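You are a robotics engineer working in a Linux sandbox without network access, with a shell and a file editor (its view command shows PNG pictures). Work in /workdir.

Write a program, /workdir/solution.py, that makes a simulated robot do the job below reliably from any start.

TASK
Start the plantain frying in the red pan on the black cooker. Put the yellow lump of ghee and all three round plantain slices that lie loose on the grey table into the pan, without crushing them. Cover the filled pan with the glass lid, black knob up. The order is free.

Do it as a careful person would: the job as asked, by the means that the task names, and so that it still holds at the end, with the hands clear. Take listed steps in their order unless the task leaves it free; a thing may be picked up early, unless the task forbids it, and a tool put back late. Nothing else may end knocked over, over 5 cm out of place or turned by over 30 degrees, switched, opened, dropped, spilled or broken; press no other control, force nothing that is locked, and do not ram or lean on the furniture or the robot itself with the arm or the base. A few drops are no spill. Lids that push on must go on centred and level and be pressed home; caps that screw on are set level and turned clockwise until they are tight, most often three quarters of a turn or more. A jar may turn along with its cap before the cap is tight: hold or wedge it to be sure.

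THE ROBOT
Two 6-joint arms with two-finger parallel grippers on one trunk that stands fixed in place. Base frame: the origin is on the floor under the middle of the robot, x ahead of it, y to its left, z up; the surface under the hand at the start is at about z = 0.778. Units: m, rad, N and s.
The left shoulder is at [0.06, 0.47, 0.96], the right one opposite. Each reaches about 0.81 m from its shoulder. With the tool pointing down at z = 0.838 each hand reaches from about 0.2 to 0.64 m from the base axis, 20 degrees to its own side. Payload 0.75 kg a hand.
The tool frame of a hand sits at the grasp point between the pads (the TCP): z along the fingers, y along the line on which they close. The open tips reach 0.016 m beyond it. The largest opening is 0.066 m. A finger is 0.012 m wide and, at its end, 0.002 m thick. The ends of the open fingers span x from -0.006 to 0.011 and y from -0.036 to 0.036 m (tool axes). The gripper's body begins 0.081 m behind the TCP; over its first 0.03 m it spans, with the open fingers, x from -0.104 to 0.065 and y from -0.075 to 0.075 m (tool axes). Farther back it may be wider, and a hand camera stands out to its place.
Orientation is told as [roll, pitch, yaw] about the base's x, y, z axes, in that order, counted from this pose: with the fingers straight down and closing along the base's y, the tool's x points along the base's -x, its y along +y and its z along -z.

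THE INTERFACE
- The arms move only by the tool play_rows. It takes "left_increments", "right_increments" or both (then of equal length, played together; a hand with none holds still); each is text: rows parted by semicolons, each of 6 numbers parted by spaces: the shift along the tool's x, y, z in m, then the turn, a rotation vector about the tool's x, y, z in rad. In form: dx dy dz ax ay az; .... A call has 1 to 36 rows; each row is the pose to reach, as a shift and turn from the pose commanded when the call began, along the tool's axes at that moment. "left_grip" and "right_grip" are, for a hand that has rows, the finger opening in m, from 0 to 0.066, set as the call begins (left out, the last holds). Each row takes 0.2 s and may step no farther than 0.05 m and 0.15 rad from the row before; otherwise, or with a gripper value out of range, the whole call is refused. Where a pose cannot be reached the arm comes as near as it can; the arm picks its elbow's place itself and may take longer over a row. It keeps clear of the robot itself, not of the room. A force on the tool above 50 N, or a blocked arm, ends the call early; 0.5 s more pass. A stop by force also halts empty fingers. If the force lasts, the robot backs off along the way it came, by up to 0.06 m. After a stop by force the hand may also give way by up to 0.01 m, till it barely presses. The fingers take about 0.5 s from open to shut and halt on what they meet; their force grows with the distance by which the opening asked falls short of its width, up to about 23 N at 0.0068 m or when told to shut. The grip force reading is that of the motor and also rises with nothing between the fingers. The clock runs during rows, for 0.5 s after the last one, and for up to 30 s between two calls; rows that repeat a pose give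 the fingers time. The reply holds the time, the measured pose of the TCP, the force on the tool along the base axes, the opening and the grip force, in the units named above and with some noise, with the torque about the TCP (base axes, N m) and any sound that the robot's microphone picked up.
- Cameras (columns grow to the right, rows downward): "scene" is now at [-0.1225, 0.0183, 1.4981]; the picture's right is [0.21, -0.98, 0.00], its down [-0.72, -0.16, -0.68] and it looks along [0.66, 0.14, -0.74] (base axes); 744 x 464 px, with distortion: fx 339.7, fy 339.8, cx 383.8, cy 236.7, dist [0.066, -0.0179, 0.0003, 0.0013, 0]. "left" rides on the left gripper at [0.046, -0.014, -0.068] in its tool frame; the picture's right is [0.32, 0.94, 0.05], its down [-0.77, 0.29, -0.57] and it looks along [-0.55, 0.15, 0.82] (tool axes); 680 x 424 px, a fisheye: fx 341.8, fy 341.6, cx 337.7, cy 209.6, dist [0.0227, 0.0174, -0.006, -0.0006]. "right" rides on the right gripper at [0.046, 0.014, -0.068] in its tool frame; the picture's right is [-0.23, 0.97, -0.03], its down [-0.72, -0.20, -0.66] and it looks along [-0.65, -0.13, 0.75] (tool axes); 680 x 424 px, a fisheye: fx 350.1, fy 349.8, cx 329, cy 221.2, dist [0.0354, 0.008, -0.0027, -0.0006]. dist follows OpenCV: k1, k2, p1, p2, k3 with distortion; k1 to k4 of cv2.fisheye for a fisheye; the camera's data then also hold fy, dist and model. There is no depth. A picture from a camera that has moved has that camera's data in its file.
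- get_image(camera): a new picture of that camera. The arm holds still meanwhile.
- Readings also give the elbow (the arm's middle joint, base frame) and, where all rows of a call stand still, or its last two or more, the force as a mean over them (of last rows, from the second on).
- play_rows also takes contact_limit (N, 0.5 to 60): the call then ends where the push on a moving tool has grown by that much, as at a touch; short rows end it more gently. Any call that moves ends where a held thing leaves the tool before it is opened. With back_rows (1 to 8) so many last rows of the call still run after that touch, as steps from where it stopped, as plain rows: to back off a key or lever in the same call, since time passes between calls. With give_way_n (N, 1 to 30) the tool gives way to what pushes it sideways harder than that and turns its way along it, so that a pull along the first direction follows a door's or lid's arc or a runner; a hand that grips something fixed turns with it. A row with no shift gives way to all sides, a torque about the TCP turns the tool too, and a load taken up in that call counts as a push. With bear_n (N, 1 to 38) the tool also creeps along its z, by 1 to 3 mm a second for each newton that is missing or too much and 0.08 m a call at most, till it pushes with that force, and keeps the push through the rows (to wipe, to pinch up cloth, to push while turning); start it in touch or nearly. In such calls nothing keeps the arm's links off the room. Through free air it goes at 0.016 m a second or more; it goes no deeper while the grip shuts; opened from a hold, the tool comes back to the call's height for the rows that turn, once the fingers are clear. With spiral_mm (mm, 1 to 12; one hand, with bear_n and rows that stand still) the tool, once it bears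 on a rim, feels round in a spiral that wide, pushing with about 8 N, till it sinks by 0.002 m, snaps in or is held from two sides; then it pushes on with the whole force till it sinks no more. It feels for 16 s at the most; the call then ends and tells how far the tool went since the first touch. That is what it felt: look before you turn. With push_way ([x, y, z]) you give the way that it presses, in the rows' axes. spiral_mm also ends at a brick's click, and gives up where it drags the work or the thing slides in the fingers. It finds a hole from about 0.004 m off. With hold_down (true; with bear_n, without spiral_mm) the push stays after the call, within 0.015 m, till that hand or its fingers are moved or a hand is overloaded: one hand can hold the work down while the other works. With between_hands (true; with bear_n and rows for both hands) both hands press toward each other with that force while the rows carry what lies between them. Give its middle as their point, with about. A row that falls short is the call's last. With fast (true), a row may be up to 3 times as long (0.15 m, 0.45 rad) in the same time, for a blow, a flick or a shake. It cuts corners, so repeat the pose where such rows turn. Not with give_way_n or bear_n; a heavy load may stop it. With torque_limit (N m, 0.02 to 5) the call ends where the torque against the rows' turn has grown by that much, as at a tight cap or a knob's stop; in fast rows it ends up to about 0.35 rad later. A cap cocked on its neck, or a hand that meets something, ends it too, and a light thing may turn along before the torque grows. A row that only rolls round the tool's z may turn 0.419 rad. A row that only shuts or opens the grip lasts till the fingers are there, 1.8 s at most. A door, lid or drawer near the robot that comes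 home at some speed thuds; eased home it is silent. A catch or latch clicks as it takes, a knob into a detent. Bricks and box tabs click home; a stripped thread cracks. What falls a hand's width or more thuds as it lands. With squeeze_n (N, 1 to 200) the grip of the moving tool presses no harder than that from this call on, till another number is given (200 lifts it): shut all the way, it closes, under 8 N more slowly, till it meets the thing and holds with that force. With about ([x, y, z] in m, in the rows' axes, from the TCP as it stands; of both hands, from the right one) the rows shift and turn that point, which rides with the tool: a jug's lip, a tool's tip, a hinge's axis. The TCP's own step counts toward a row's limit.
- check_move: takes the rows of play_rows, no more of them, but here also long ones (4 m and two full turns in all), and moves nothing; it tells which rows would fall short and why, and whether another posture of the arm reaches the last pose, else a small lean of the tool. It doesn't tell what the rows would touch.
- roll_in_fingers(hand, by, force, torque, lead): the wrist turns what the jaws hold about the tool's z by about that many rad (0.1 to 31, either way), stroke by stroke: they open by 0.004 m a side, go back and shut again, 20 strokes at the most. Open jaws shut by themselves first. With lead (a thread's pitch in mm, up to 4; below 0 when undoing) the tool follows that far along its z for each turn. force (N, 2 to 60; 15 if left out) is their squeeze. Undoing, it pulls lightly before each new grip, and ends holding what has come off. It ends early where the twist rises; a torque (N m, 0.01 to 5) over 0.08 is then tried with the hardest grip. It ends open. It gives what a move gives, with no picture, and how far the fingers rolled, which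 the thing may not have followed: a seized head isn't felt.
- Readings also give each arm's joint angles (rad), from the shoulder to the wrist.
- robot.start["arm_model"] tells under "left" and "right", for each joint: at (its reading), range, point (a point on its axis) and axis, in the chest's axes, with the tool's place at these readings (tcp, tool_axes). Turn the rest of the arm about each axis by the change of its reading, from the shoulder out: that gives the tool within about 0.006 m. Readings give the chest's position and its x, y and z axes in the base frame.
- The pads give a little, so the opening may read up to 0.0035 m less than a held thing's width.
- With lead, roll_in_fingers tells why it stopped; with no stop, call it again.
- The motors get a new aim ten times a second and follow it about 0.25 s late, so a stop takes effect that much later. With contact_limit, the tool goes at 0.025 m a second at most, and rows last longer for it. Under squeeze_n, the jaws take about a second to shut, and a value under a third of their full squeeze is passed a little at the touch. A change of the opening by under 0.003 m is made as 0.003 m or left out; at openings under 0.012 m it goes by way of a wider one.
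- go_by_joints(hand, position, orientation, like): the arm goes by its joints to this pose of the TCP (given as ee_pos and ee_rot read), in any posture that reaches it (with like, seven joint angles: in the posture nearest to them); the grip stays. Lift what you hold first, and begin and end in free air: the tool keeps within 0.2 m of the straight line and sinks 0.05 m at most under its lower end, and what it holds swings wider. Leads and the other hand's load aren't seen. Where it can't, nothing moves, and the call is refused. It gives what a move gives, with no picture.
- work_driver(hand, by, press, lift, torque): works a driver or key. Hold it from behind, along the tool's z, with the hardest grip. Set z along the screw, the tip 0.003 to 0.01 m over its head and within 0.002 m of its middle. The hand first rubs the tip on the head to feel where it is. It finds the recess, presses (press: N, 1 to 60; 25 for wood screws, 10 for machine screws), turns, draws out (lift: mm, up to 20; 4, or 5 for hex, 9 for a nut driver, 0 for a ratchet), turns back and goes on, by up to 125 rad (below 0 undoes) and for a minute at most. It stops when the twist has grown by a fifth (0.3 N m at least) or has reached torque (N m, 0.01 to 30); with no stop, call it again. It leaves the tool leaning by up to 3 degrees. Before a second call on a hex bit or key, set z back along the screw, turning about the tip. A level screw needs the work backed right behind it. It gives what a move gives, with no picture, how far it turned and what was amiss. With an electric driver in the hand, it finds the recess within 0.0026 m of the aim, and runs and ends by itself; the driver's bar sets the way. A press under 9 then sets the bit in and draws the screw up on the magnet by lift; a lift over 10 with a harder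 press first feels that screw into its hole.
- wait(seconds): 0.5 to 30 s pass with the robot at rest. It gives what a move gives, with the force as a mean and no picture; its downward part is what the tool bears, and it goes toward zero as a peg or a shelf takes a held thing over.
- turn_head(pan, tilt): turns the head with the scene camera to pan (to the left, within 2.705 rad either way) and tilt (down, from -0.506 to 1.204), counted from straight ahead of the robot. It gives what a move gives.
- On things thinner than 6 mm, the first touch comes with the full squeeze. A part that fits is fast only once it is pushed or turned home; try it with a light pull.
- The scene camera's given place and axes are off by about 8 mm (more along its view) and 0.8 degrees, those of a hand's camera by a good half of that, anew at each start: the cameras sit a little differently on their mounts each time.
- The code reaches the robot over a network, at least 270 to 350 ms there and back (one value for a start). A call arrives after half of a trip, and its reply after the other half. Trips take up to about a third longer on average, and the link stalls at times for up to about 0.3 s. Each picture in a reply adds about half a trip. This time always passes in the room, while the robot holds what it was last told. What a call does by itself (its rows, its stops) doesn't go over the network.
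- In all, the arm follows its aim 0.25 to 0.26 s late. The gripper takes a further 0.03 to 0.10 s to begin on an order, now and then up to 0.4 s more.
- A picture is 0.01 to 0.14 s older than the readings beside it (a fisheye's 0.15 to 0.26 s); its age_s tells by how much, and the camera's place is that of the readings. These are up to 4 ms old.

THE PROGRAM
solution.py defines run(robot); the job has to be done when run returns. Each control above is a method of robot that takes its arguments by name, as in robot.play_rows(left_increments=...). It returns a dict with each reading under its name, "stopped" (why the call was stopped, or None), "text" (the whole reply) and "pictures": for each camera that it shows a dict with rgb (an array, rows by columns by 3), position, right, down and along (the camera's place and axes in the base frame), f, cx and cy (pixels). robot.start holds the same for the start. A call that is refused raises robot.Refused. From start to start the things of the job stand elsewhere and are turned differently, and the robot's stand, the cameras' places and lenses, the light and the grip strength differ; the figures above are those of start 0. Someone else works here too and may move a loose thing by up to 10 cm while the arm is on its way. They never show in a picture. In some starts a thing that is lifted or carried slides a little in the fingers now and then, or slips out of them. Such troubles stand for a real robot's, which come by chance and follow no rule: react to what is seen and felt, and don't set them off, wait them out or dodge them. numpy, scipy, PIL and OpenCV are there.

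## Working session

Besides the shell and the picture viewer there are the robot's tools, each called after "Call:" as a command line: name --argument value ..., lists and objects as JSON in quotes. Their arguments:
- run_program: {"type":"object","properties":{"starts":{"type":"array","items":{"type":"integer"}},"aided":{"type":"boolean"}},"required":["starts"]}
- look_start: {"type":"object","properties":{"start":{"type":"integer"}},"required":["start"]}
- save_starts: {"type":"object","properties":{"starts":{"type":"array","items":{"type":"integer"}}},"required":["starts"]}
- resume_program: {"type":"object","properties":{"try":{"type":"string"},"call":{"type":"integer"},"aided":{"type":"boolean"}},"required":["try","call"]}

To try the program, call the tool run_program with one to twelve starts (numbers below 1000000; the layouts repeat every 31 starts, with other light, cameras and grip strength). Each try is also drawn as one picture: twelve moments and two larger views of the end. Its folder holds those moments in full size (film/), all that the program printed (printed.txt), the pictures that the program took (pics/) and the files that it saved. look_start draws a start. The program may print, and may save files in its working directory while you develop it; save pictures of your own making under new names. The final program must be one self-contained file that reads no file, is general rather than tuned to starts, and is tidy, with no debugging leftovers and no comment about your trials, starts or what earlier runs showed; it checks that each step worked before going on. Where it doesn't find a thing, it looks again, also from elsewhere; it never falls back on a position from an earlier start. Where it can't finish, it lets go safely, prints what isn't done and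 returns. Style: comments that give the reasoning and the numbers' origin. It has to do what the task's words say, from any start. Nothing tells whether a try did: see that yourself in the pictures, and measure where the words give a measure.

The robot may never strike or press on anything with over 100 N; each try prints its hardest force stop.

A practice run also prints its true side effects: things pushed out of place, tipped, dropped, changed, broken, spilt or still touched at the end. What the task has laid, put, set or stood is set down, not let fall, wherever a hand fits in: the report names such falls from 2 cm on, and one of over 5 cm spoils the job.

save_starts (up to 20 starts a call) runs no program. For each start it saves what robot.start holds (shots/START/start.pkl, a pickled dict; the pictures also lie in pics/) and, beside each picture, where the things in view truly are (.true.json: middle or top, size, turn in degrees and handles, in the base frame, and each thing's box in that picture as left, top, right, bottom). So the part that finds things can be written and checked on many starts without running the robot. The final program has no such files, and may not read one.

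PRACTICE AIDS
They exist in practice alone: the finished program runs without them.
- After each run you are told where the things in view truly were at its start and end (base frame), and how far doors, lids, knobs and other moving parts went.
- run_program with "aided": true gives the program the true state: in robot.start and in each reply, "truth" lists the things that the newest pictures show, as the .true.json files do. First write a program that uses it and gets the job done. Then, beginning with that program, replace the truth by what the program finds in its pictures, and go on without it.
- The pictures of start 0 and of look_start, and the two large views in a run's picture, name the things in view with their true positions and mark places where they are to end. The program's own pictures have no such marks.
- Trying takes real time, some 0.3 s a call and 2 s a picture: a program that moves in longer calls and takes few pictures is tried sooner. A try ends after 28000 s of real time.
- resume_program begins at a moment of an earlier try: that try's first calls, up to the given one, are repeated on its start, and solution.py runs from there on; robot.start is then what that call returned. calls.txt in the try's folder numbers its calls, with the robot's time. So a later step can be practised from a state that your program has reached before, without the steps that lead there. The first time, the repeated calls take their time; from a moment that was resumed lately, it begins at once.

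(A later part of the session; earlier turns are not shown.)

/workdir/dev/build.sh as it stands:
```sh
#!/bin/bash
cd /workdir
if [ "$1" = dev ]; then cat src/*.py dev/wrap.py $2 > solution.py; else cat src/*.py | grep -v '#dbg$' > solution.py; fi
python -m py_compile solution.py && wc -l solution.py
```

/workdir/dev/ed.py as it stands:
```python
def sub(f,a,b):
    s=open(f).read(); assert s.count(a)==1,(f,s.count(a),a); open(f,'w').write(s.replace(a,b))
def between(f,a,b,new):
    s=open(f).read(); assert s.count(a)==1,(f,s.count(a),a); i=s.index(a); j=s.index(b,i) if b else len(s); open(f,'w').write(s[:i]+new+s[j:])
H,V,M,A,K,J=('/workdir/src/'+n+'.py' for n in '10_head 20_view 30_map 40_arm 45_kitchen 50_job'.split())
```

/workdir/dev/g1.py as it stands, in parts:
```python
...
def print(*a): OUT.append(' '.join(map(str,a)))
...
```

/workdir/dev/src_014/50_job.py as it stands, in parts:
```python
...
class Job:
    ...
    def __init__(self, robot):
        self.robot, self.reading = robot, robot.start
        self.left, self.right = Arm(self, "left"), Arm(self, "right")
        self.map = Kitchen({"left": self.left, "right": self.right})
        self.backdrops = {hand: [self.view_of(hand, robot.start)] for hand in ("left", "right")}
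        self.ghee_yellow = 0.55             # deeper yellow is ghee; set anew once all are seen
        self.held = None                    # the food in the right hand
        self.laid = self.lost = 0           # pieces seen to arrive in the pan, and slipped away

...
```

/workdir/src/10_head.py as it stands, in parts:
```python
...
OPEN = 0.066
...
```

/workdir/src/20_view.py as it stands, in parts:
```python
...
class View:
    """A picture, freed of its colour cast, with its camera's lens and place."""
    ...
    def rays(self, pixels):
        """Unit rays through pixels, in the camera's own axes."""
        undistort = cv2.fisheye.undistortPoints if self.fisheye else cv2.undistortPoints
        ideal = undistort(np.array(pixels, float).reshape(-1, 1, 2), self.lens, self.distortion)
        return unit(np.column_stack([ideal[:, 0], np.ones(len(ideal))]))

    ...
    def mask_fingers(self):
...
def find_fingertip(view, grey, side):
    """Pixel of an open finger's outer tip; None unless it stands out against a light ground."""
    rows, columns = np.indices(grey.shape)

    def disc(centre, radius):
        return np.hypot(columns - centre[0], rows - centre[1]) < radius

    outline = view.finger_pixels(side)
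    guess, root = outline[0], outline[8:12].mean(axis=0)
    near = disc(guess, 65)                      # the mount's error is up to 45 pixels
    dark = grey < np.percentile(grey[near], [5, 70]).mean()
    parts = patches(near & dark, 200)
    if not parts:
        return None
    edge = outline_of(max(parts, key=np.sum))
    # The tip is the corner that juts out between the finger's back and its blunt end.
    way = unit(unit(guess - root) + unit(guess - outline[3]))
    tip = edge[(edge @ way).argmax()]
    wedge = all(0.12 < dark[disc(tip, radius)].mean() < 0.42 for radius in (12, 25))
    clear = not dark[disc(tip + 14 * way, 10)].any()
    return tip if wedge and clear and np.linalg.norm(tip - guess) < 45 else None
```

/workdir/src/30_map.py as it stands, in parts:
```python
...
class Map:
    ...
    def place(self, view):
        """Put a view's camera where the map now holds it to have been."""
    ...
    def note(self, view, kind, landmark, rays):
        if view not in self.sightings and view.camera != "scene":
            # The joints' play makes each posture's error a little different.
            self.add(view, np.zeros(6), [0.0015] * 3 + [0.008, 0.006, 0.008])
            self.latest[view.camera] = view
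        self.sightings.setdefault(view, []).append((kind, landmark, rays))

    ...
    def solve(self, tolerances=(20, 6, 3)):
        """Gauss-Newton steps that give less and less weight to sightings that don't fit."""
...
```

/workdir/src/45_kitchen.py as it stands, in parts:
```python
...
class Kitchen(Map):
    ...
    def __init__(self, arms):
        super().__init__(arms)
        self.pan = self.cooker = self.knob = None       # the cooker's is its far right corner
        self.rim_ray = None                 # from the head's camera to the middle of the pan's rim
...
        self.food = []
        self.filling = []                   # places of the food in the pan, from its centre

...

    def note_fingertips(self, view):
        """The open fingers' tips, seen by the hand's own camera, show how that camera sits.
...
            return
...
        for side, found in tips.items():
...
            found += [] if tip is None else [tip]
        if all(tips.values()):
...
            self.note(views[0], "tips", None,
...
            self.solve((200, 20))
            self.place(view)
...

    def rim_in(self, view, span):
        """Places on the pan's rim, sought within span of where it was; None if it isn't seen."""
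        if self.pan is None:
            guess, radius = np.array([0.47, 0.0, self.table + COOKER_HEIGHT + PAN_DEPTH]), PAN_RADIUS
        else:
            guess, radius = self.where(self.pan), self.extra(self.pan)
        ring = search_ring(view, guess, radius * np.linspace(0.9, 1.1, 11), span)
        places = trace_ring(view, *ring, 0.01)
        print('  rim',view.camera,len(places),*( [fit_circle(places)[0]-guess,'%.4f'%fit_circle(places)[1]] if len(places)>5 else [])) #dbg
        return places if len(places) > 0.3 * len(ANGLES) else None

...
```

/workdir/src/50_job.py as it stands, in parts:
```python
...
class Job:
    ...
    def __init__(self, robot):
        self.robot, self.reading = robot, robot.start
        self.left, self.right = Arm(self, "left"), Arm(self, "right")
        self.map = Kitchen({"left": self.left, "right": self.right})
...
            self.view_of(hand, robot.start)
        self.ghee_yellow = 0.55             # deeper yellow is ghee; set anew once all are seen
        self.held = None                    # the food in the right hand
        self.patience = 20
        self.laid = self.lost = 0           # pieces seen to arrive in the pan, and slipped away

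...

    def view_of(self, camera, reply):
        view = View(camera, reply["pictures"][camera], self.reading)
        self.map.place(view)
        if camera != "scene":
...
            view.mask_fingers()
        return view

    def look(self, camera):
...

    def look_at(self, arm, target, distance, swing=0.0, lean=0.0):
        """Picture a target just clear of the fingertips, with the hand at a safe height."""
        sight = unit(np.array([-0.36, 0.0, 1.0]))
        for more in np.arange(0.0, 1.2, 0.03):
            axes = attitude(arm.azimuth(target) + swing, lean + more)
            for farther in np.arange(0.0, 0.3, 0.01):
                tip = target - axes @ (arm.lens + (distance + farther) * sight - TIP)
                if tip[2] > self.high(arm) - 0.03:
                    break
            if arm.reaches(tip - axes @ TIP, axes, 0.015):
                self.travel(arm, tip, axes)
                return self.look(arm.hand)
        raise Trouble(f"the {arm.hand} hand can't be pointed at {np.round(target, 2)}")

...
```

```bash
cd /workdir && sed -n 290,530p src/50*.py
```

```text
    def lift(self):
        """Raise the food slowly by a finger's breadth, and see that it has come along."""
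        arm, floor = self.right, self.map.level(self.held.support)
        for _ in range(3):
            if arm.tip[2] < floor + 0.018:
                arm.swing_up(0.03, 0.2)
        if not self.sees_in_hand(self.held):
            self.held = None
            arm.grip(OPEN, 200)
            raise Trouble("the fingers missed a piece of food")

    def plan_laying(self):
        """A free spot in the pan where the hand can keep the piece nearly level."""
        world, arm = self.map, self.right
        middle = flat(world.where(world.pan)) + world.level("pan") * UP
        spots = np.concatenate([circle(middle, [0.022, 0.044])[::10].reshape(-1, 3), [middle]])
        index, swing, lean = (grid.ravel() for grid in np.meshgrid(
            np.arange(len(spots)), np.arange(-0.6, 0.7, 0.2), np.arange(0.0, 0.92, 0.05)))
        axes, spots = attitude(arm.azimuth(middle) + swing, lean), spots[index]
        tilt = np.arccos(np.minimum((axes @ self.held.grasp[2])[:, 2], 1))
        # Its lower edge stays 4 mm over the floor, so that it is never pressed on it.
        tips = spots + (FOOD_MIDDLE + 0.004 + FOOD_RADIUS * np.sin(tilt))[:, None] * UP
        tips += axes @ (TIP - self.held.seat)
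        tips[:, 2] = np.maximum(tips[:, 2], middle[2] + 0.006)
        # Spots on the near side are used first: later the hand would have to pass over them.
        costs = (2 * tilt + 0.5 * abs(swing) + 6 * (spots - middle) @ heading(arm.azimuth(middle))
                 - 20 * np.linalg.norm(spots - middle, axis=1))
        for offset in world.filling:
            gaps = np.linalg.norm((spots - middle - offset)[:, :2], axis=1)
            costs += 30 * np.maximum(1 - gaps / (2 * FOOD_RADIUS + 0.016), 0) ** 2
        best = self.easiest(arm, tips, axes, costs, arm.opening + 0.016, middle[2])
        print('  lay at',spots[best]-middle,'swing %.2f lean %.2f tilt %.2f'%(swing[best],lean[best],tilt[best])) #dbg
        return tips[best], axes[best]

    def lay(self):
        world, arm, food = self.map, self.right, self.held
        if arm.tip[2] < world.level(food.support) + 0.04:
            self.lift()
        self.rise(arm, 0.6)
        pan = None
        while pan != world.pan:                 # once more if the pan was moved meanwhile
            pan = world.pan
            tip, axes = self.plan_laying()
            arm.move(flat(tip) + (self.high(arm) - 0.02) * UP, axes, 0.6)
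            world.note_pan(self.look("scene"), 0.006)
            world.solve()
        arrived = self.sees_in_hand(food)
        # Even fingers that look empty open low over the pan, since ghee can cling to one.
        arm.move(tip + self.OVER * UP, axes, 0.6)
        if arrived:
            arm.descend(tip)
        print('  release at',arm.tip-tip,'b %.1f'%arm.bearing) #dbg
        arm.grip(arm.opening + 0.016, 200)
        self.rise(arm)
        self.held, before = None, len(world.filling)
        self.look_into_pan()
        if not arrived or len(world.filling) <= before:
            self.lost += 1
            raise Trouble("a piece of food has slipped away")
        self.laid += 1

    def fetch_next(self):
        world = self.map

        def order(food):
            # The hand's camera passes low over the places of nearer pieces, so those go first.
            # The ghee goes last: as it melts, foam and steam hide what is in the pan.
            return self.is_ghee(food), apart(world.where(food.landmark), self.right.shoulder)

        obstacle = Trouble("no more food is seen")
        for food in sorted(world.food, key=order):
            try:
                axes, offset, chord = self.plan_grasp(food)
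            except Trouble as trouble:
                obstacle = trouble
                continue
            self.pick(food, axes, offset, chord)
            return self.lay() if chord > 0.995 else self.draw_nearer()
        self.patience -= 3                      # more looks are unlikely to change this
        raise obstacle

    def fill_pan(self):
        while self.missing() and self.patience > 0:
            try:
                if self.held:
                    self.lay()
                    continue
                if not self.map.food:
                    self.patience -= 1
                    self.survey_food()
                if self.missing():
                    self.fetch_next()
            except Trouble as trouble:
                print(f"Looking again: {trouble}.")
                self.patience -= 1
                if not self.held:
                    self.map.food = []

    # The lid.

    def survey_lid(self):
        """Map the lid's knob; gives the way from it to the cord, if that lies on the lid."""
        world, arm = self.map, self.left
        scene = self.look("scene")
        world.note_pan(scene, 0.006)
        view = self.look_at(arm, world.where(world.pan), 0.27)      # ties this arm to the pan
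        world.note_pan(view, 0.05)
        world.solve()
        middle = np.array([0.45, 0.3, world.table + KNOB_HEIGHT])   # of the table's left half
        hints = [knob for knob, _ in find_knobs(scene, middle, 0.42)
                 if apart(knob, arm.shoulder) < 0.75]
        world.knob = None
        for hint in sorted(hints, key=lambda knob: -knob[1]) + [middle, middle + [0, 0.2, 0]]:
            if world.note_knob(self.look_at(arm, hint, 0.25), hint, 0.0):
                world.note_knob(scene, world.where(world.knob), 0.05)
                return world.cord_side(scene)
        raise Trouble("the lid was not found")

    def plan_lid(self):
        """Tool axes at the knob and over the pan; both have one lean, to keep the lid level."""
        world, arm = self.map, self.left
        knob, seat = world.where(world.knob), world.where(world.pan) + KNOB_HEIGHT * UP
        leans = np.arange(0.0, 0.75, 0.03)
        over = attitude(arm.azimuth(seat), leans)
        best = self.easiest(arm, seat + over @ TIP, over, leans, KNOB_WIDTH, world.table)
        swings = np.arange(-1.6, 1.7, 0.1)
        axes = attitude(arm.azimuth(knob) + swings, leans[best])
        # The wrist keeps to the table's side of the knob, away from the wall on the left.
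        outside = np.maximum((knob + axes @ arm.wrist)[:, 1] - max(knob[1], arm.shoulder[1]), 0)
        costs = abs(swings) + 30 * outside + 9 * ~arm.reaches(knob, attitude(
            arm.azimuth(knob) + swings, leans[best] + 0.15))
        i = self.easiest(arm, knob + axes @ TIP, axes, costs, OPEN, world.table)
        print('  lid lean %.2f swing %.2f'%(leans[best],swings[i])) #dbg
        return axes[i], over[best]

    def take_lid(self):
        """Grip the knob; gives the tool's axes over the pan and the knob's place in them."""
        world, arm = self.map, self.left
        axes, over = self.plan_lid()
        knob = world.knob
        self.travel(arm, world.where(knob) - self.BACK * axes[:, 2], axes)
        if not world.note_knob(self.look("left"), world.where(knob), 0.02) or world.knob != knob:
            raise Trouble("the lid is no longer where it was")
        report(self,'lid hover') #dbg
        # The glass is 22 mm under the cap's middle; tips that touch it would drag the lid.
        goal = world.where(knob) + axes @ [0.001, 0.0, 0.014]
        arm.move(goal + self.OVER * UP, axes, 0.5)
        if arm.descend(goal) and (arm.tip - goal)[2] > 0.012:
            raise Trouble("something stops the hand above the knob")
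        arm.grip(0.0, 200)
        tip, grasp = arm.pose()
        print('  gripped knob',arm.tip-goal,arm.opening,'b %.1f'%arm.bearing);self.look('left') #dbg
        if not self.holds_lid():
            raise Trouble("the fingers missed the knob")
        return over, (world.where(knob) - tip) @ grasp * [1, 0, 1]

    def holds_lid(self):
        return 0.7 < self.left.opening / KNOB_WIDTH < 1.3

    def bring_lid(self, over, seat):
        """Carry the lid over the pan and lower it till it touches the rim."""
        world, arm = self.map, self.left
        self.rise(arm, 0.6)
        world.note_pan(self.look("scene"), 0.006)
        world.solve()
        goal = world.where(world.pan) + KNOB_HEIGHT * UP - over @ seat
        self.travel(arm, goal + 0.05 * UP, over, 0.7)
        # Along the line of sight, an error of height looks like an offset, so that counts half.
        view = self.look("scene")
        offset = world.lid_offset(view, LID_RISE + (arm.tip - goal)[2])
        sight = unit(flat(goal - view.origin))
        goal = flat(arm.tip) + goal[2] * UP - offset + 0.5 * (offset @ sight) * sight
        if not arm.descend(goal, 0.025) or (arm.tip - goal)[2] > 0.022:
            raise Trouble("the lid doesn't meet the pan's rim")
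        print('  lid touch',arm.tip-goal,'b %.1f'%arm.bearing) #dbg

    def seat_lid(self):
        """The lid's skirt drops into the pan only within 2 mm of its middle; elsewhere it rides
        on the rim, 3 mm higher. Shift it till it is seen where a seated lid is, and let go."""
        world, arm = self.map, self.left
        for _ in range(4):
            view = self.look("scene")
            if np.linalg.norm(world.lid_offset(view, LID_RISE)) < 0.002:
                break
            offset = world.lid_offset(view, LID_RISE + 0.003)
            if np.linalg.norm(offset) < 0.0055:
                arm.nudge(-1.2 * offset - 0.001 * UP)
                continue
            # Farther off, its other edge hangs inside the pan and would drag that along.
            goal = arm.tip - offset
            arm.nudge(0.002 * unit(offset))
            arm.swing_up(0.08)
            print('  lifted',arm.tip-goal) #dbg
            arm.descend(goal, 0.02)
        arm.grip(OPEN, 200)

    def cover(self):
        world, arm = self.map, self.left
        for _ in range(5):
            try:
                if not self.holds_lid():
                    arm.grip(OPEN, 200)
                    self.park(arm)
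                    cord = self.survey_lid()
                    hold = self.take_lid()
                    if cord.any():      # lifted where it lies, the lid would take the cord along
                        tip, axes = arm.pose()
                        arm.move(tip - 0.04 * cord + 0.035 * UP, axes, 0.3)
                        print('  sidestep',arm.tip-tip);self.look('left');self.look('scene') #dbg
                self.bring_lid(*hold)
                for again in range(3):
                    if again:
                        arm.grip(0.0, 200)
                    self.seat_lid()
                    if np.linalg.norm(world.lid_offset(self.look("scene"), LID_RISE)) < 0.004:
                        break
                self.park(arm)
                if np.linalg.norm(world.lid_offset(self.look("scene"), LID_RISE)) < 0.008:
                    return True
            except Trouble as trouble:
                print(f"Looking again: {trouble}.")
                if self.holds_lid(): return #dbg
        return False

    def do(self):
        self.survey_cooker()
        self.fill_pan()
        self.park(self.right)
        self.cover()
        print('Missing',self.missing()) #dbg


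def run(robot):
    Job(robot).do()
```

```bash
cd /workdir/dev && python - <<'E'
from ed import *
sub(V,"< 0.36 for radius","< 0.42 for radius")
between(V,"    print('  ft'","    return tip if wedge","")
sub(K,"        self.food = []\n        self.filling = []   ","        self.open_views = {hand: [] for hand in arms}   # taken with the fingers wide open\n        self.tips = {hand: {1: [], -1: []} for hand in arms}\n        self.food = []\n        self.filling = []   ")
between(K,"    def note_fingertips","    def rim_in",'''    def note_fingertips(self, view):
        """The open fingers' tips, seen by the hand's own camera, show how that camera sits.
        The room passes behind them, so only they stay dark in all pictures so far."""
        views, tips = self.open_views[view.camera], self.tips[view.camera]
        if view.opening < OPEN - 0.002 or all(len(found) >= 3 for found in tips.values()):
            return
        views.append(view)
        brightest = np.max([cv2.GaussianBlur(each.grey, (0, 0), 0.7) for each in views], axis=0)
        for side, found in tips.items():
            tip = find_fingertip(view, brightest, side)
            found += [] if tip is None else [tip]
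        if all(tips.values()):
            self.sightings.get(views[0], []).clear()        # one sighting holds the median of all
            self.note(views[0], "tips", None,
                      view.rays([np.median(found, axis=0) for found in tips.values()]))
            self.solve((200, 20))
            self.place(view)
        print('tips',view.camera,{s:np.array(t).tolist() for s,t in tips.items()},self.value[view.camera,"mount"]*1000) #dbg

''')
sub(J,'''        self.backdrops = {hand: [self.view_of(hand, robot.start)] for hand in ("left", "right")}
''','''        for hand in ("left", "right"):
            self.view_of(hand, robot.start)
''')
between(J,"    def view_of","    def look_at",'''    def view_of(self, camera, reply):
        view = View(camera, reply["pictures"][camera], self.reading)
        self.map.place(view)
        if camera != "scene":
            self.map.note_fingertips(view)
            view.mask_fingers()
        return view

    def look(self, camera):
        return self.view_of(camera, self.robot.get_image(camera=camera))

''')
E
cd .. && dev/build.sh dev
```

```text
1549 solution.py
```

Call:
run_program --starts '[45,47,59,34,54,9,10,11,12,17]' --aided true

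```text
start 45: the program ran to its end; ended at 216 s after 138 calls; force stops 10, the hardest at 50 N; side effects: cooker is still touched; picture: runs/017_start45/film.png
truly, at the start (base frame, m): ghee lump middle [0.713, -0.159, 0.789]; red kadai pan middle [0.49, -0.024, 0.886], turned -107.0 degrees; plantain slice middle [0.72, -0.239, 0.785]; plantain slice middle [0.703, -0.311, 0.787]; plantain slice middle [0.773, -0.193, 0.786]; glass pan lid middle [0.488, 0.45, 0.811], turned -54.0 degrees; lock key middle [0.39, -0.182, 0.839], slid to -0.0 (shut 0.0, open 0.001); timer key middle [0.415, -0.18, 0.839], slid to -0.0 (shut 0.0, open 0.001); down key middle [0.437, -0.178, 0.839], slid to -0.0 (shut 0.0, open 0.001); up key middle [0.551, -0.169, 0.839], slid to -0.0 (shut 0.0, open 0.001); induction cooker middle [0.477, -0.019, 0.81], turned 5.0 degrees
truly, at the end (base frame, m): ghee lump middle [0.713, -0.159, 0.789]; red kadai pan middle [0.488, -0.026, 0.886], turned -107.0 degrees; plantain slice middle [0.465, 0.008, 0.849]; plantain slice middle [0.523, -0.006, 0.851]; plantain slice middle [0.504, -0.069, 0.85]; glass pan lid middle [0.488, 0.45, 0.811], turned -54.0 degrees; spoon rest middle [0.756, -0.411, 0.795], turned 171.0 degrees; cashew bowl middle [0.888, -0.324, 0.801], turned -99.0 degrees; ghee jar middle [0.965, -0.201, 0.83], turned -159.0 degrees; lid middle [0.965, -0.201, 0.876], turned -159.0 degrees; induction cooker middle [0.475, -0.02, 0.81], turned 4.0 degrees; timer key middle [0.411, -0.181, 0.839], slid to -0.0 (shut 0.0, open 0.001); lock key middle [0.386, -0.183, 0.839], slid to -0.0 (shut 0.0, open 0.001); yellow spoon middle [1.054, -0.068, 0.787], turned 86.0 degrees; spoon middle [0.892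, -0.523, 0.789], turned 60.0 degrees; steel serving plate middle [0.706, -0.591, 0.791], turned -85.0 degrees
truly, parts that move: lock key slides from 0 (shut) to 1 (open) mm: -0 at the start, -0 to -0 on the way, -0 at the end; timer key slides from 0 (shut) to 1 (open) mm: -0 at the start, -0 to -0 on the way, -0 at the end; down key slides from 0 (shut) to 1 (open) mm: -0 at the start, -0 to -0 on the way, -0 at the end; up key slides from 0 (shut) to 1 (open) mm: -0 at the start, -0 to -0 on the way, -0 at the end; socket switch turns from -8 (shut) to 8 (open) degrees: 8 at the start, 8 to 8 on the way, 8 at the end; menu key slides from 0 (shut) to 1 (open) mm: -0 at the start, -0 to -0 on the way, -0 at the end; power key slides from 0 (shut) to 1 (open) mm: -0 at the start, -0 to -0 on the way, -0 at the end
: the force on the tool passed its limit at 50 N (the readings are from after the stop); the commanded pose is now the measured one.
Looking again: the right arm halted: stopped in row 6 (right hand): the force on the tool passed its limit at 50 N (the readings are from after the stop); the commanded pose is now the measured one.
Looking again: the right arm halted: stopped in row 7 (right hand): the force on the tool passed its limit at 50 N (the readings are from after the stop); the commanded pose is now the measured one.
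Looking again: the right arm halted: stopped in row 6 (right hand): the force on the tool passed its limit at 50 N (the readings are from after the stop); the commanded pose is now the measured one.
Looking again: the right arm halted: stopped in row 6 (right hand): the force on the tool passed its limit at 50 N (the readings are from after the stop); the commanded pose is now the measured one.
Looking again: the right arm halted: stopped in row 6 (right hand): the force on the tool passed its limit at 50 N (the readings are from after the stop); the commanded pose is now the measured one.
Looking again: the right arm halted: stopped in row 6 (right hand): the force on the tool passed its limit at 50 N (the readings are from after the stop); the commanded pose is now the measured one.
Crash Traceback (most recent call last):
  File "solution.py", line 1547, in run
    try: _run(_Robot(robot))
         ~~~~^^^^^^^^^^^^^^^
  File "solution.py", line 1507, in run
    Job(robot).do()
    ~~~~~~~~~~~~~^^
  File "solution.py", line 1501, in do
    self.park(self.right)
    ~~~~~~~~~^^^^^^^^^^^^
  File "solution.py", line 1057, in park
    self.rise(arm)
    ~~~~~~~~~^^^^^
  File "solution.py", line 1043, in rise
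    arm.swing_up(0.09, min(pace, 0.5))
    ~~~~~~~~~~~~^^^^^^^^^^^^^^^^^^^^^^
  File "solution.py", line 732, in swing_up
    self.play(self.shoulder + swing @ (position - self.shoulder), swing @ axes, pace)
    ~~~~~~~~~^^^^^^^^^^^^^^^^^^^^^^^^^^^^^^^^^^^^^^^^^^^^^^^^^^^^^^^^^^^^^^^^^^^^^^^^
  File "solution.py", line 689, in play
    self.call(ease[:, None] * whole)
    ~~~~~~~~~^^^^^^^^^^^^^^^^^^^^^^^
  File "solution.py", line 674, in call
    raise Trouble(f"the {self.hand} arm halted: {self.job.reading['stopped'] or 'short'}")
<run_path>.Trouble: the right arm halted: stopped in row 6 (right hand): the force on the tool passed its limit at 50 N (the readings are from after the stop); the commanded pose is now the measured one

start 47: the program ran to its end; ended at 783 s after 483 calls; force stops 0; side effects: none; picture: runs/017_start47/film.png
truly, at the start (base frame, m): ghee lump middle [0.656, -0.071, 0.782]; red kadai pan middle [0.427, 0.022, 0.879], turned -144.0 degrees; plantain slice middle [0.665, -0.15, 0.778]; plantain slice middle [0.649, -0.223, 0.78]; plantain slice middle [0.717, -0.103, 0.778]; glass pan lid middle [0.435, 0.533, 0.804], turned 174.0 degrees; lock key middle [0.334, -0.099, 0.832], slid to -0.0 (shut 0.0, open 0.001); timer key middle [0.358, -0.097, 0.832], slid to -0.0 (shut 0.0, open 0.001); down key middle [0.381, -0.094, 0.832], slid to -0.0 (shut 0.0, open 0.001); induction cooker middle [0.419, 0.066, 0.803], turned 6.0 degrees
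truly, at the end (base frame, m): ghee lump middle [0.696, -0.092, 0.782]; red kadai pan middle [0.427, 0.022, 0.879], turned -144.0 degrees; plantain slice middle [0.726, -0.072, 0.778]; glass pan lid middle [0.429, 0.023, 0.925], turned 72.0 degrees; induction cooker cord middle [0.436, 0.525, 0.799]
truly, parts that move: lock key slides from 0 (shut) to 1 (open) mm: -0 at the start, -0 to -0 on the way, -0 at the end; timer key slides from 0 (shut) to 1 (open) mm: -0 at the start, -0 to -0 on the way, -0 at the end; down key slides from 0 (shut) to 1 (open) mm: -0 at the start, -0 to -0 on the way, -0 at the end; up key slides from 0 (shut) to 1 (open) mm: -0 at the start, -0 to -0 on the way, -0 at the end; menu key slides from 0 (shut) to 1 (open) mm: -0 at the start, -0 to -0 on the way, -0 at the end; power key slides from 0 (shut) to 1 (open) mm: -0 at the start, -0 to -0 on the way, -0 at the end; socket switch turns from -8 (shut) to 8 (open) degrees: 8 at the start, 8 to 8 on the way, 8 at the end; kitchen scale tare button slides from 0 (shut) to 2 (open) mm: -0 at the start, -0 to -0 on the way, -0 at the end
Looking again: the right arm halted: stopped in row 2 (right hand): the held thing left the tool; the commanded pose is now the measured one.
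Looking again: a piece of food is not between the fingers.
Looking again: the right hand can't be pointed at [0.67 0.05 0.78].
Looking again: the right hand can't be pointed at [0.67 0.05 0.78].
Looking again: the right hand can't be pointed at [0.67 0.05 0.78].
Looking again: the right hand can't be pointed at [0.67 0.05 0.78].
Looking again: the right hand can't be pointed at [0.67 0.05 0.78].
Missing 2

start 59: the program ran to its end; ended at 413 s after 270 calls; force stops 0; side effects: none; picture: runs/017_start59/film.png
truly, at the start (base frame, m): ghee lump middle [0.677, -0.171, 0.794]; red kadai pan middle [0.468, 0.015, 0.891], turned 115.0 degrees; plantain slice middle [0.684, -0.251, 0.791]; plantain slice middle [0.668, -0.323, 0.792]; plantain slice middle [0.737, -0.205, 0.791]; glass pan lid middle [0.368, 0.433, 0.816], turned 68.0 degrees; lock key middle [0.354, -0.194, 0.845], slid to -0.0 (shut 0.0, open 0.001); timer key middle [0.379, -0.192, 0.845], slid to -0.0 (shut 0.0, open 0.001); down key middle [0.402, -0.19, 0.845], slid to -0.0 (shut 0.0, open 0.001); induction cooker middle [0.442, -0.031, 0.816], turned 5.0 degrees; up key middle [0.515, -0.181, 0.845], slid to -0.0 (shut 0.0, open 0.001); induction cooker cord middle [0.4, 0.426, 0.81]; power key middle [0.565, -0.177, 0.845], slid to -0.0 (shut 0.0, open 0.001)
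truly, at the end (base frame, m): red kadai pan middle [0.463, 0.02, 0.891], turned 115.0 degrees; glass pan lid middle [0.463, 0.02, 0.938], turned -27.0 degrees; induction cooker cord middle [0.4, 0.426, 0.81]; socket switch middle [0.354, 0.78, 0.976], turned to 8.0 degrees (shut -8.0, open 8.0); induction cooker plug middle [0.427, 0.785, 0.976], turned 5.0 degrees; lock key middle [0.354, -0.194, 0.845], slid to -0.0 (shut 0.0, open 0.001); timer key middle [0.379, -0.192, 0.845], slid to -0.0 (shut 0.0, open 0.001); down key middle [0.402, -0.19, 0.845], slid to -0.0 (shut 0.0, open 0.001)
truly, parts that move: lock key slides from 0 (shut) to 1 (open) mm: -0 at the start, -0 to -0 on the way, -0 at the end; timer key slides from 0 (shut) to 1 (open) mm: -0 at the start, -0 to -0 on the way, -0 at the end; down key slides from 0 (shut) to 1 (open) mm: -0 at the start, -0 to -0 on the way, -0 at the end; up key slides from 0 (shut) to 1 (open) mm: -0 at the start, -0 to -0 on the way, -0 at the end; power key slides from 0 (shut) to 1 (open) mm: -0 at the start, -0 to -0 on the way, -0 at the end; socket switch turns from -8 (shut) to 8 (open) degrees: 8 at the start, 8 to 8 on the way, 8 at the end; menu key slides from 0 (shut) to 1 (open) mm: -0 at the start, -0 to -0 on the way, -0 at the end
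Looking again: the right arm halted: stopped in row 1 (right hand): the held thing left the tool; the commanded pose is now the measured one.
Missing 0

start 34: the program ran to its end; ended at 351 s after 232 calls; force stops 0; side effects: none; picture: runs/017_start34/film.png
truly, at the start (base frame, m): ghee lump middle [0.671, -0.109, 0.784]; red kadai pan middle [0.456, 0.024, 0.881], turned -179.0 degrees; plantain slice middle [0.663, -0.189, 0.78]; plantain slice middle [0.632, -0.257, 0.782]; plantain slice middle [0.723, -0.154, 0.781]; glass pan lid middle [0.51, 0.547, 0.806], turned 55.0 degrees; lock key middle [0.35, -0.069, 0.835], slid to -0.0 (shut 0.0, open 0.001); timer key middle [0.374, -0.072, 0.835], slid to -0.0 (shut 0.0, open 0.001); down key middle [0.397, -0.075, 0.835], slid to -0.0 (shut 0.0, open 0.001); induction cooker middle [0.467, 0.074, 0.805], turned -6.0 degrees
truly, at the end (base frame, m): red kadai pan middle [0.458, 0.023, 0.881], turned -179.0 degrees; glass pan lid middle [0.459, 0.024, 0.928], turned -45.0 degrees
truly, parts that move: lock key slides from 0 (shut) to 1 (open) mm: -0 at the start, -0 to -0 on the way, -0 at the end; timer key slides from 0 (shut) to 1 (open) mm: -0 at the start, -0 to -0 on the way, -0 at the end; down key slides from 0 (shut) to 1 (open) mm: -0 at the start, -0 to -0 on the way, -0 at the end; up key slides from 0 (shut) to 1 (open) mm: -0 at the start, -0 to -0 on the way, -0 at the end; menu key slides from 0 (shut) to 1 (open) mm: -0 at the start, -0 to -0 on the way, -0 at the end; power key slides from 0 (shut) to 1 (open) mm: -0 at the start, -0 to -0 on the way, -0 at the end; socket switch turns from -8 (shut) to 8 (open) degrees: 8 at the start, 8 to 8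 on the way, 8 at the end; kitchen scale tare button slides from 0 (shut) to 2 (open) mm: -0 at the start, -0 to -0 on the way, -0 at the end
Looking again: the fingertips don't find the table.
Looking again: the right arm halted: stopped in row 4 (right hand): the held thing left the tool; the commanded pose is now the measured one.
Missing 0

start 54: the program ran to its end; ended at 307 s after 199 calls; force stops 0; side effects: none; picture: runs/017_start54/film.png
truly, at the start (base frame, m): ghee lump middle [0.672, -0.189, 0.787]; red kadai pan middle [0.418, -0.021, 0.884], turned -67.0 degrees; plantain slice middle [0.679, -0.269, 0.784]; plantain slice middle [0.662, -0.341, 0.785]; plantain slice middle [0.732, -0.223, 0.784]; glass pan lid middle [0.382, 0.361, 0.809], turned 35.0 degrees; lock key middle [0.349, -0.211, 0.838], slid to -0.0 (shut 0.0, open 0.001); timer key middle [0.374, -0.209, 0.838], slid to -0.0 (shut 0.0, open 0.001); down key middle [0.397, -0.207, 0.838], slid to -0.0 (shut 0.0, open 0.001); induction cooker middle [0.437, -0.048, 0.809], turned 5.0 degrees
truly, at the end (base frame, m): red kadai pan middle [0.418, -0.021, 0.884], turned -67.0 degrees; glass pan lid middle [0.418, -0.021, 0.931], turned 46.0 degrees; induction cooker plug middle [0.426, 0.767, 0.969], turned 5.0 degrees; induction cooker cord middle [0.428, 0.419, 0.8]; lock key middle [0.349, -0.211, 0.838], slid to -0.0 (shut 0.0, open 0.001); timer key middle [0.374, -0.209, 0.838], slid to -0.0 (shut 0.0, open 0.001)
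truly, parts that move: lock key slides from 0 (shut) to 1 (open) mm: -0 at the start, -0 to -0 on the way, -0 at the end; timer key slides from 0 (shut) to 1 (open) mm: -0 at the start, -0 to -0 on the way, -0 at the end; down key slides from 0 (shut) to 1 (open) mm: -0 at the start, -0 to -0 on the way, -0 at the end; socket switch turns from -8 (shut) to 8 (open) degrees: 8 at the start, 8 to 8 on the way, 8 at the end; up key slides from 0 (shut) to 1 (open) mm: -0 at the start, -0 to -0 on the way, -0 at the end; menu key slides from 0 (shut) to 1 (open) mm: -0 at the start, -0 to -0 on the way, -0 at the end; power key slides from 0 (shut) to 1 (open) mm: -0 at the start, -0 to -0 on the way, -0 at the end; kitchen scale tare button slides from 0 (shut) to 2 (open) mm: -0 at the start, -0 to -0 on the way, -0 at the end
Looking again: the right arm halted: stopped in row 1 (right hand): the held thing left the tool; the commanded pose is now the measured one.
Missing 0

start 9: the program ran to its end; ended at 367 s after 232 calls; force stops 0; side effects: none; picture: runs/017_start9/film.png
truly, at the start (base frame, m): ghee lump middle [0.636, -0.147, 0.787]; red kadai pan middle [0.426, 0.046, 0.884], turned 83.0 degrees; plantain slice middle [0.638, -0.226, 0.783]; plantain slice middle [0.617, -0.298, 0.785]; plantain slice middle [0.694, -0.184, 0.783]; glass pan lid middle [0.422, 0.528, 0.809], turned -99.0 degrees; lock key middle [0.312, -0.149, 0.837], slid to -0.0 (shut 0.0, open 0.001); timer key middle [0.337, -0.149, 0.837], slid to -0.0 (shut 0.0, open 0.001); down key middle [0.36, -0.148, 0.837], slid to -0.0 (shut 0.0, open 0.001); induction cooker middle [0.41, 0.009, 0.808], turned 1.0 degrees; up key middle [0.474, -0.146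, 0.837], slid to -0.0 (shut 0.0, open 0.001); menu key middle [0.498, -0.145, 0.837], slid to -0.0 (shut 0.0, open 0.001); power key middle [0.524, -0.145, 0.837], slid to -0.0 (shut 0.0, open 0.001); induction cooker cord middle [0.426, 0.476, 0.804]
truly, at the end (base frame, m): red kadai pan middle [0.426, 0.046, 0.884], turned 83.0 degrees; glass pan lid middle [0.426, 0.048, 0.93], turned 169.0 degrees; induction cooker cord middle [0.425, 0.477, 0.804]
truly, parts that move: lock key slides from 0 (shut) to 1 (open) mm: -0 at the start, -0 to -0 on the way, -0 at the end; timer key slides from 0 (shut) to 1 (open) mm: -0 at the start, -0 to -0 on the way, -0 at the end; down key slides from 0 (shut) to 1 (open) mm: -0 at the start, -0 to -0 on the way, -0 at the end; up key slides from 0 (shut) to 1 (open) mm: -0 at the start, -0 to -0 on the way, -0 at the end; menu key slides from 0 (shut) to 1 (open) mm: -0 at the start, -0 to -0 on the way, -0 at the end; power key slides from 0 (shut) to 1 (open) mm: -0 at the start, -0 to -0 on the way, -0 at the end; socket switch turns from -8 (shut) to 8 (open) degrees: 8 at the start, 8 to 8 on the way, 8 at the end; kitchen scale tare button slides from 0 (shut) to 2 (open) mm: -0 at the start, -0 to -0 on the way, -0 at the end
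Looking again: the left arm halted: stopped in row 7 (left hand): the held thing left the tool; the commanded pose is now the measured one.
Missing 0

start 10: the program ran to its end; ended at 303 s after 206 calls; force stops 0; side effects: none; picture: runs/017_start10/film.png
truly, at the start (base frame, m): ghee lump middle [0.603, -0.141, 0.785]; red kadai pan middle [0.359, 0.03, 0.882], turned 3.0 degrees; plantain slice middle [0.606, -0.221, 0.781]; plantain slice middle [0.586, -0.292, 0.783]; plantain slice middle [0.661, -0.177, 0.781]; glass pan lid middle [0.372, 0.455, 0.807], turned 138.0 degrees; lock key middle [0.279, -0.147, 0.835], slid to -0.0 (shut 0.0, open 0.001); timer key middle [0.304, -0.146, 0.835], slid to -0.0 (shut 0.0, open 0.001); down key middle [0.327, -0.145, 0.835], slid to -0.0 (shut 0.0, open 0.001); induction cooker middle [0.375, 0.012, 0.806], turned 2.0 degrees; up key middle [0.441, -0.142, 0.835], slid to -0.0 (shut 0.0, open 0.001); menu key middle [0.465, -0.141, 0.835], slid to -0.0 (shut 0.0, open 0.001); power key middle [0.491, -0.14, 0.835], slid to -0.0 (shut 0.0, open 0.001); induction cooker cord middle [0.403, 0.477, 0.797]
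truly, at the end (base frame, m): red kadai pan middle [0.359, 0.03, 0.882], turned 3.0 degrees; glass pan lid middle [0.357, 0.03, 0.931], turned 83.0 degrees; induction cooker cord middle [0.402, 0.478, 0.797]
truly, parts that move: lock key slides from 0 (shut) to 1 (open) mm: -0 at the start, -0 to -0 on the way, -0 at the end; timer key slides from 0 (shut) to 1 (open) mm: -0 at the start, -0 to -0 on the way, -0 at the end; down key slides from 0 (shut) to 1 (open) mm: -0 at the start, -0 to -0 on the way, -0 at the end; up key slides from 0 (shut) to 1 (open) mm: -0 at the start, -0 to -0 on the way, -0 at the end; menu key slides from 0 (shut) to 1 (open) mm: -0 at the start, -0 to -0 on the way, -0 at the end; power key slides from 0 (shut) to 1 (open) mm: -0 at the start, -0 to -0 on the way, -0 at the end; socket switch turns from -8 (shut) to 8 (open) degrees: 8 at the start, 8 to 8 on the way, 8 at the end; kitchen scale tare button slides from 0 (shut) to 2 (open) mm: -0 at the start, -0 to -0 on the way, -0 at the end
Missing 0

start 11: the program ran to its end; ended at 392 s after 243 calls; force stops 0; side effects: none; picture: runs/017_start11/film.png
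truly, at the start (base frame, m): ghee lump middle [0.654, -0.188, 0.786]; red kadai pan middle [0.422, -0.013, 0.883], turned 65.0 degrees; plantain slice middle [0.647, -0.268, 0.782]; plantain slice middle [0.619, -0.337, 0.784]; plantain slice middle [0.707, -0.231, 0.782]; glass pan lid middle [0.567, 0.404, 0.808], turned -28.0 degrees; lock key middle [0.331, -0.157, 0.836], slid to -0.0 (shut 0.0, open 0.001); timer key middle [0.356, -0.159, 0.836], slid to -0.0 (shut 0.0, open 0.001); down key middle [0.379, -0.161, 0.836], slid to -0.0 (shut 0.0, open 0.001); up key middle [0.493, -0.171, 0.836], slid to -0.0 (shut 0.0, open 0.001); menu key middle [0.517, -0.173, 0.836], slid to -0.0 (shut 0.0, open 0.001); induction cooker middle [0.445, -0.01, 0.807], turned -5.0 degrees; power key middle [0.543, -0.175, 0.836], slid to -0.0 (shut 0.0, open 0.001)
truly, at the end (base frame, m): red kadai pan middle [0.422, -0.013, 0.883], turned 65.0 degrees; glass pan lid middle [0.423, -0.013, 0.929], turned -114.0 degrees; induction cooker cord middle [0.414, 0.458, 0.804]
truly, parts that move: lock key slides from 0 (shut) to 1 (open) mm: -0 at the start, -0 to -0 on the way, -0 at the end; timer key slides from 0 (shut) to 1 (open) mm: -0 at the start, -0 to -0 on the way, -0 at the end; down key slides from 0 (shut) to 1 (open) mm: -0 at the start, -0 to -0 on the way, -0 at the end; up key slides from 0 (shut) to 1 (open) mm: -0 at the start, -0 to -0 on the way, -0 at the end; menu key slides from 0 (shut) to 1 (open) mm: -0 at the start, -0 to -0 on the way, -0 at the end; power key slides from 0 (shut) to 1 (open) mm: -0 at the start, -0 to -0 on the way, -0 at the end; socket switch turns from -8 (shut) to 8 (open) degrees: 8 at the start, 8 to 8 on the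 way, 8 at the end; kitchen scale tare button slides from 0 (shut) to 2 (open) mm: -0 at the start, -0 to -0 on the way, -0 at the end
Looking again: the fingers missed a piece of food.
Missing 0

start 12: the program ran to its end; ended at 331 s after 209 calls; force stops 0; side effects: none; picture: runs/017_start12/film.png
truly, at the start (base frame, m): ghee lump middle [0.649, -0.175, 0.785]; red kadai pan middle [0.407, -0.015, 0.882], turned 97.0 degrees; plantain slice middle [0.653, -0.255, 0.782]; plantain slice middle [0.634, -0.327, 0.783]; plantain slice middle [0.708, -0.21, 0.782]; glass pan lid middle [0.473, 0.448, 0.807], turned -6.0 degrees; lock key middle [0.325, -0.186, 0.836], slid to -0.0 (shut 0.0, open 0.001); timer key middle [0.35, -0.185, 0.836], slid to -0.0 (shut 0.0, open 0.001); down key middle [0.373, -0.184, 0.836], slid to -0.0 (shut 0.0, open 0.001); up key middle [0.487, -0.179, 0.836], slid to -0.0 (shut 0.0, open 0.001); menu key middle [0.511, -0.178, 0.836], slid to -0.0 (shut 0.0, open 0.001); induction cooker middle [0.419, -0.026, 0.806], turned 3.0 degrees; power key middle [0.537, -0.177, 0.836], slid to -0.0 (shut 0.0, open 0.001)
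truly, at the end (base frame, m): red kadai pan middle [0.407, -0.015, 0.882], turned 97.0 degrees; glass pan lid middle [0.406, -0.016, 0.932], turned -103.0 degrees; socket switch middle [0.359, 0.787, 0.966], turned to 8.0 degrees (shut -8.0, open 8.0); induction cooker cord middle [0.466, 0.429, 0.804]; induction cooker plug middle [0.433, 0.789, 0.966], turned 3.0 degrees
truly, parts that move: lock key slides from 0 (shut) to 1 (open) mm: -0 at the start, -0 to -0 on the way, -0 at the end; timer key slides from 0 (shut) to 1 (open) mm: -0 at the start, -0 to -0 on the way, -0 at the end; down key slides from 0 (shut) to 1 (open) mm: -0 at the start, -0 to -0 on the way, -0 at the end; up key slides from 0 (shut) to 1 (open) mm: -0 at the start, -0 to -0 on the way, -0 at the end; menu key slides from 0 (shut) to 1 (open) mm: -0 at the start, -0 to -0 on the way, -0 at the end; power key slides from 0 (shut) to 1 (open) mm: -0 at the start, -0 to -0 on the way, -0 at the end; socket switch turns from -8 (shut) to 8 (open) degrees: 8 at the start, 8 to 8 on the way, 8 at the end; kitchen scale tare button slides from 0 (shut) to 2 (open) mm: -0 at the start, -0 to -0 on the way, -0 at the end
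Missing 0

start 17: the program ran to its end; ended at 353 s after 231 calls; force stops 0; side effects: none; picture: runs/017_start17/film.png
truly, at the start (base frame, m): ghee lump middle [0.637, -0.136, 0.779]; red kadai pan middle [0.408, 0.064, 0.876], turned -90.0 degrees; plantain slice middle [0.642, -0.215, 0.775]; plantain slice middle [0.625, -0.288, 0.777]; plantain slice middle [0.696, -0.17, 0.776]; glass pan lid middle [0.37, 0.456, 0.801], turned -16.0 degrees; lock key middle [0.313, -0.153, 0.829], slid to -0.0 (shut 0.0, open 0.001); timer key middle [0.338, -0.151, 0.829], slid to -0.0 (shut 0.0, open 0.001); down key middle [0.361, -0.15, 0.829], slid to -0.0 (shut 0.0, open 0.001); induction cooker middle [0.404, 0.009, 0.8], turned 4.0 degrees; up key middle [0.475, -0.142, 0.829], slid to -0.0 (shut 0.0, open 0.001); menu key middle [0.499, -0.141, 0.829], slid to -0.0 (shut 0.0, open 0.001)
truly, at the end (base frame, m): red kadai pan middle [0.408, 0.064, 0.876], turned -90.0 degrees; glass pan lid middle [0.409, 0.064, 0.922], turned -63.0 degrees; induction cooker cord middle [0.408, 0.476, 0.792]
truly, parts that move: lock key slides from 0 (shut) to 1 (open) mm: -0 at the start, -0 to -0 on the way, -0 at the end; timer key slides from 0 (shut) to 1 (open) mm: -0 at the start, -0 to -0 on the way, -0 at the end; down key slides from 0 (shut) to 1 (open) mm: -0 at the start, -0 to -0 on the way, -0 at the end; up key slides from 0 (shut) to 1 (open) mm: -0 at the start, -0 to -0 on the way, -0 at the end; menu key slides from 0 (shut) to 1 (open) mm: -0 at the start, -0 to -0 on the way, -0 at the end; power key slides from 0 (shut) to 1 (open) mm: -0 at the start, -0 to -0 on the way, -0 at the end; socket switch turns from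 -8 (shut) to 8 (open) degrees: 8 at the start, 8 to 8 on the way, 8 at the end; kitchen scale tare button slides from 0 (shut) to 2 (open) mm: -0 at the start, -0 to -0 on the way, -0 at the end
Looking again: the right arm halted: stopped in row 6 (right hand): the held thing left the tool; the commanded pose is now the measured one.
Looking again: a piece of food is no longer where it was.
Missing 0
```

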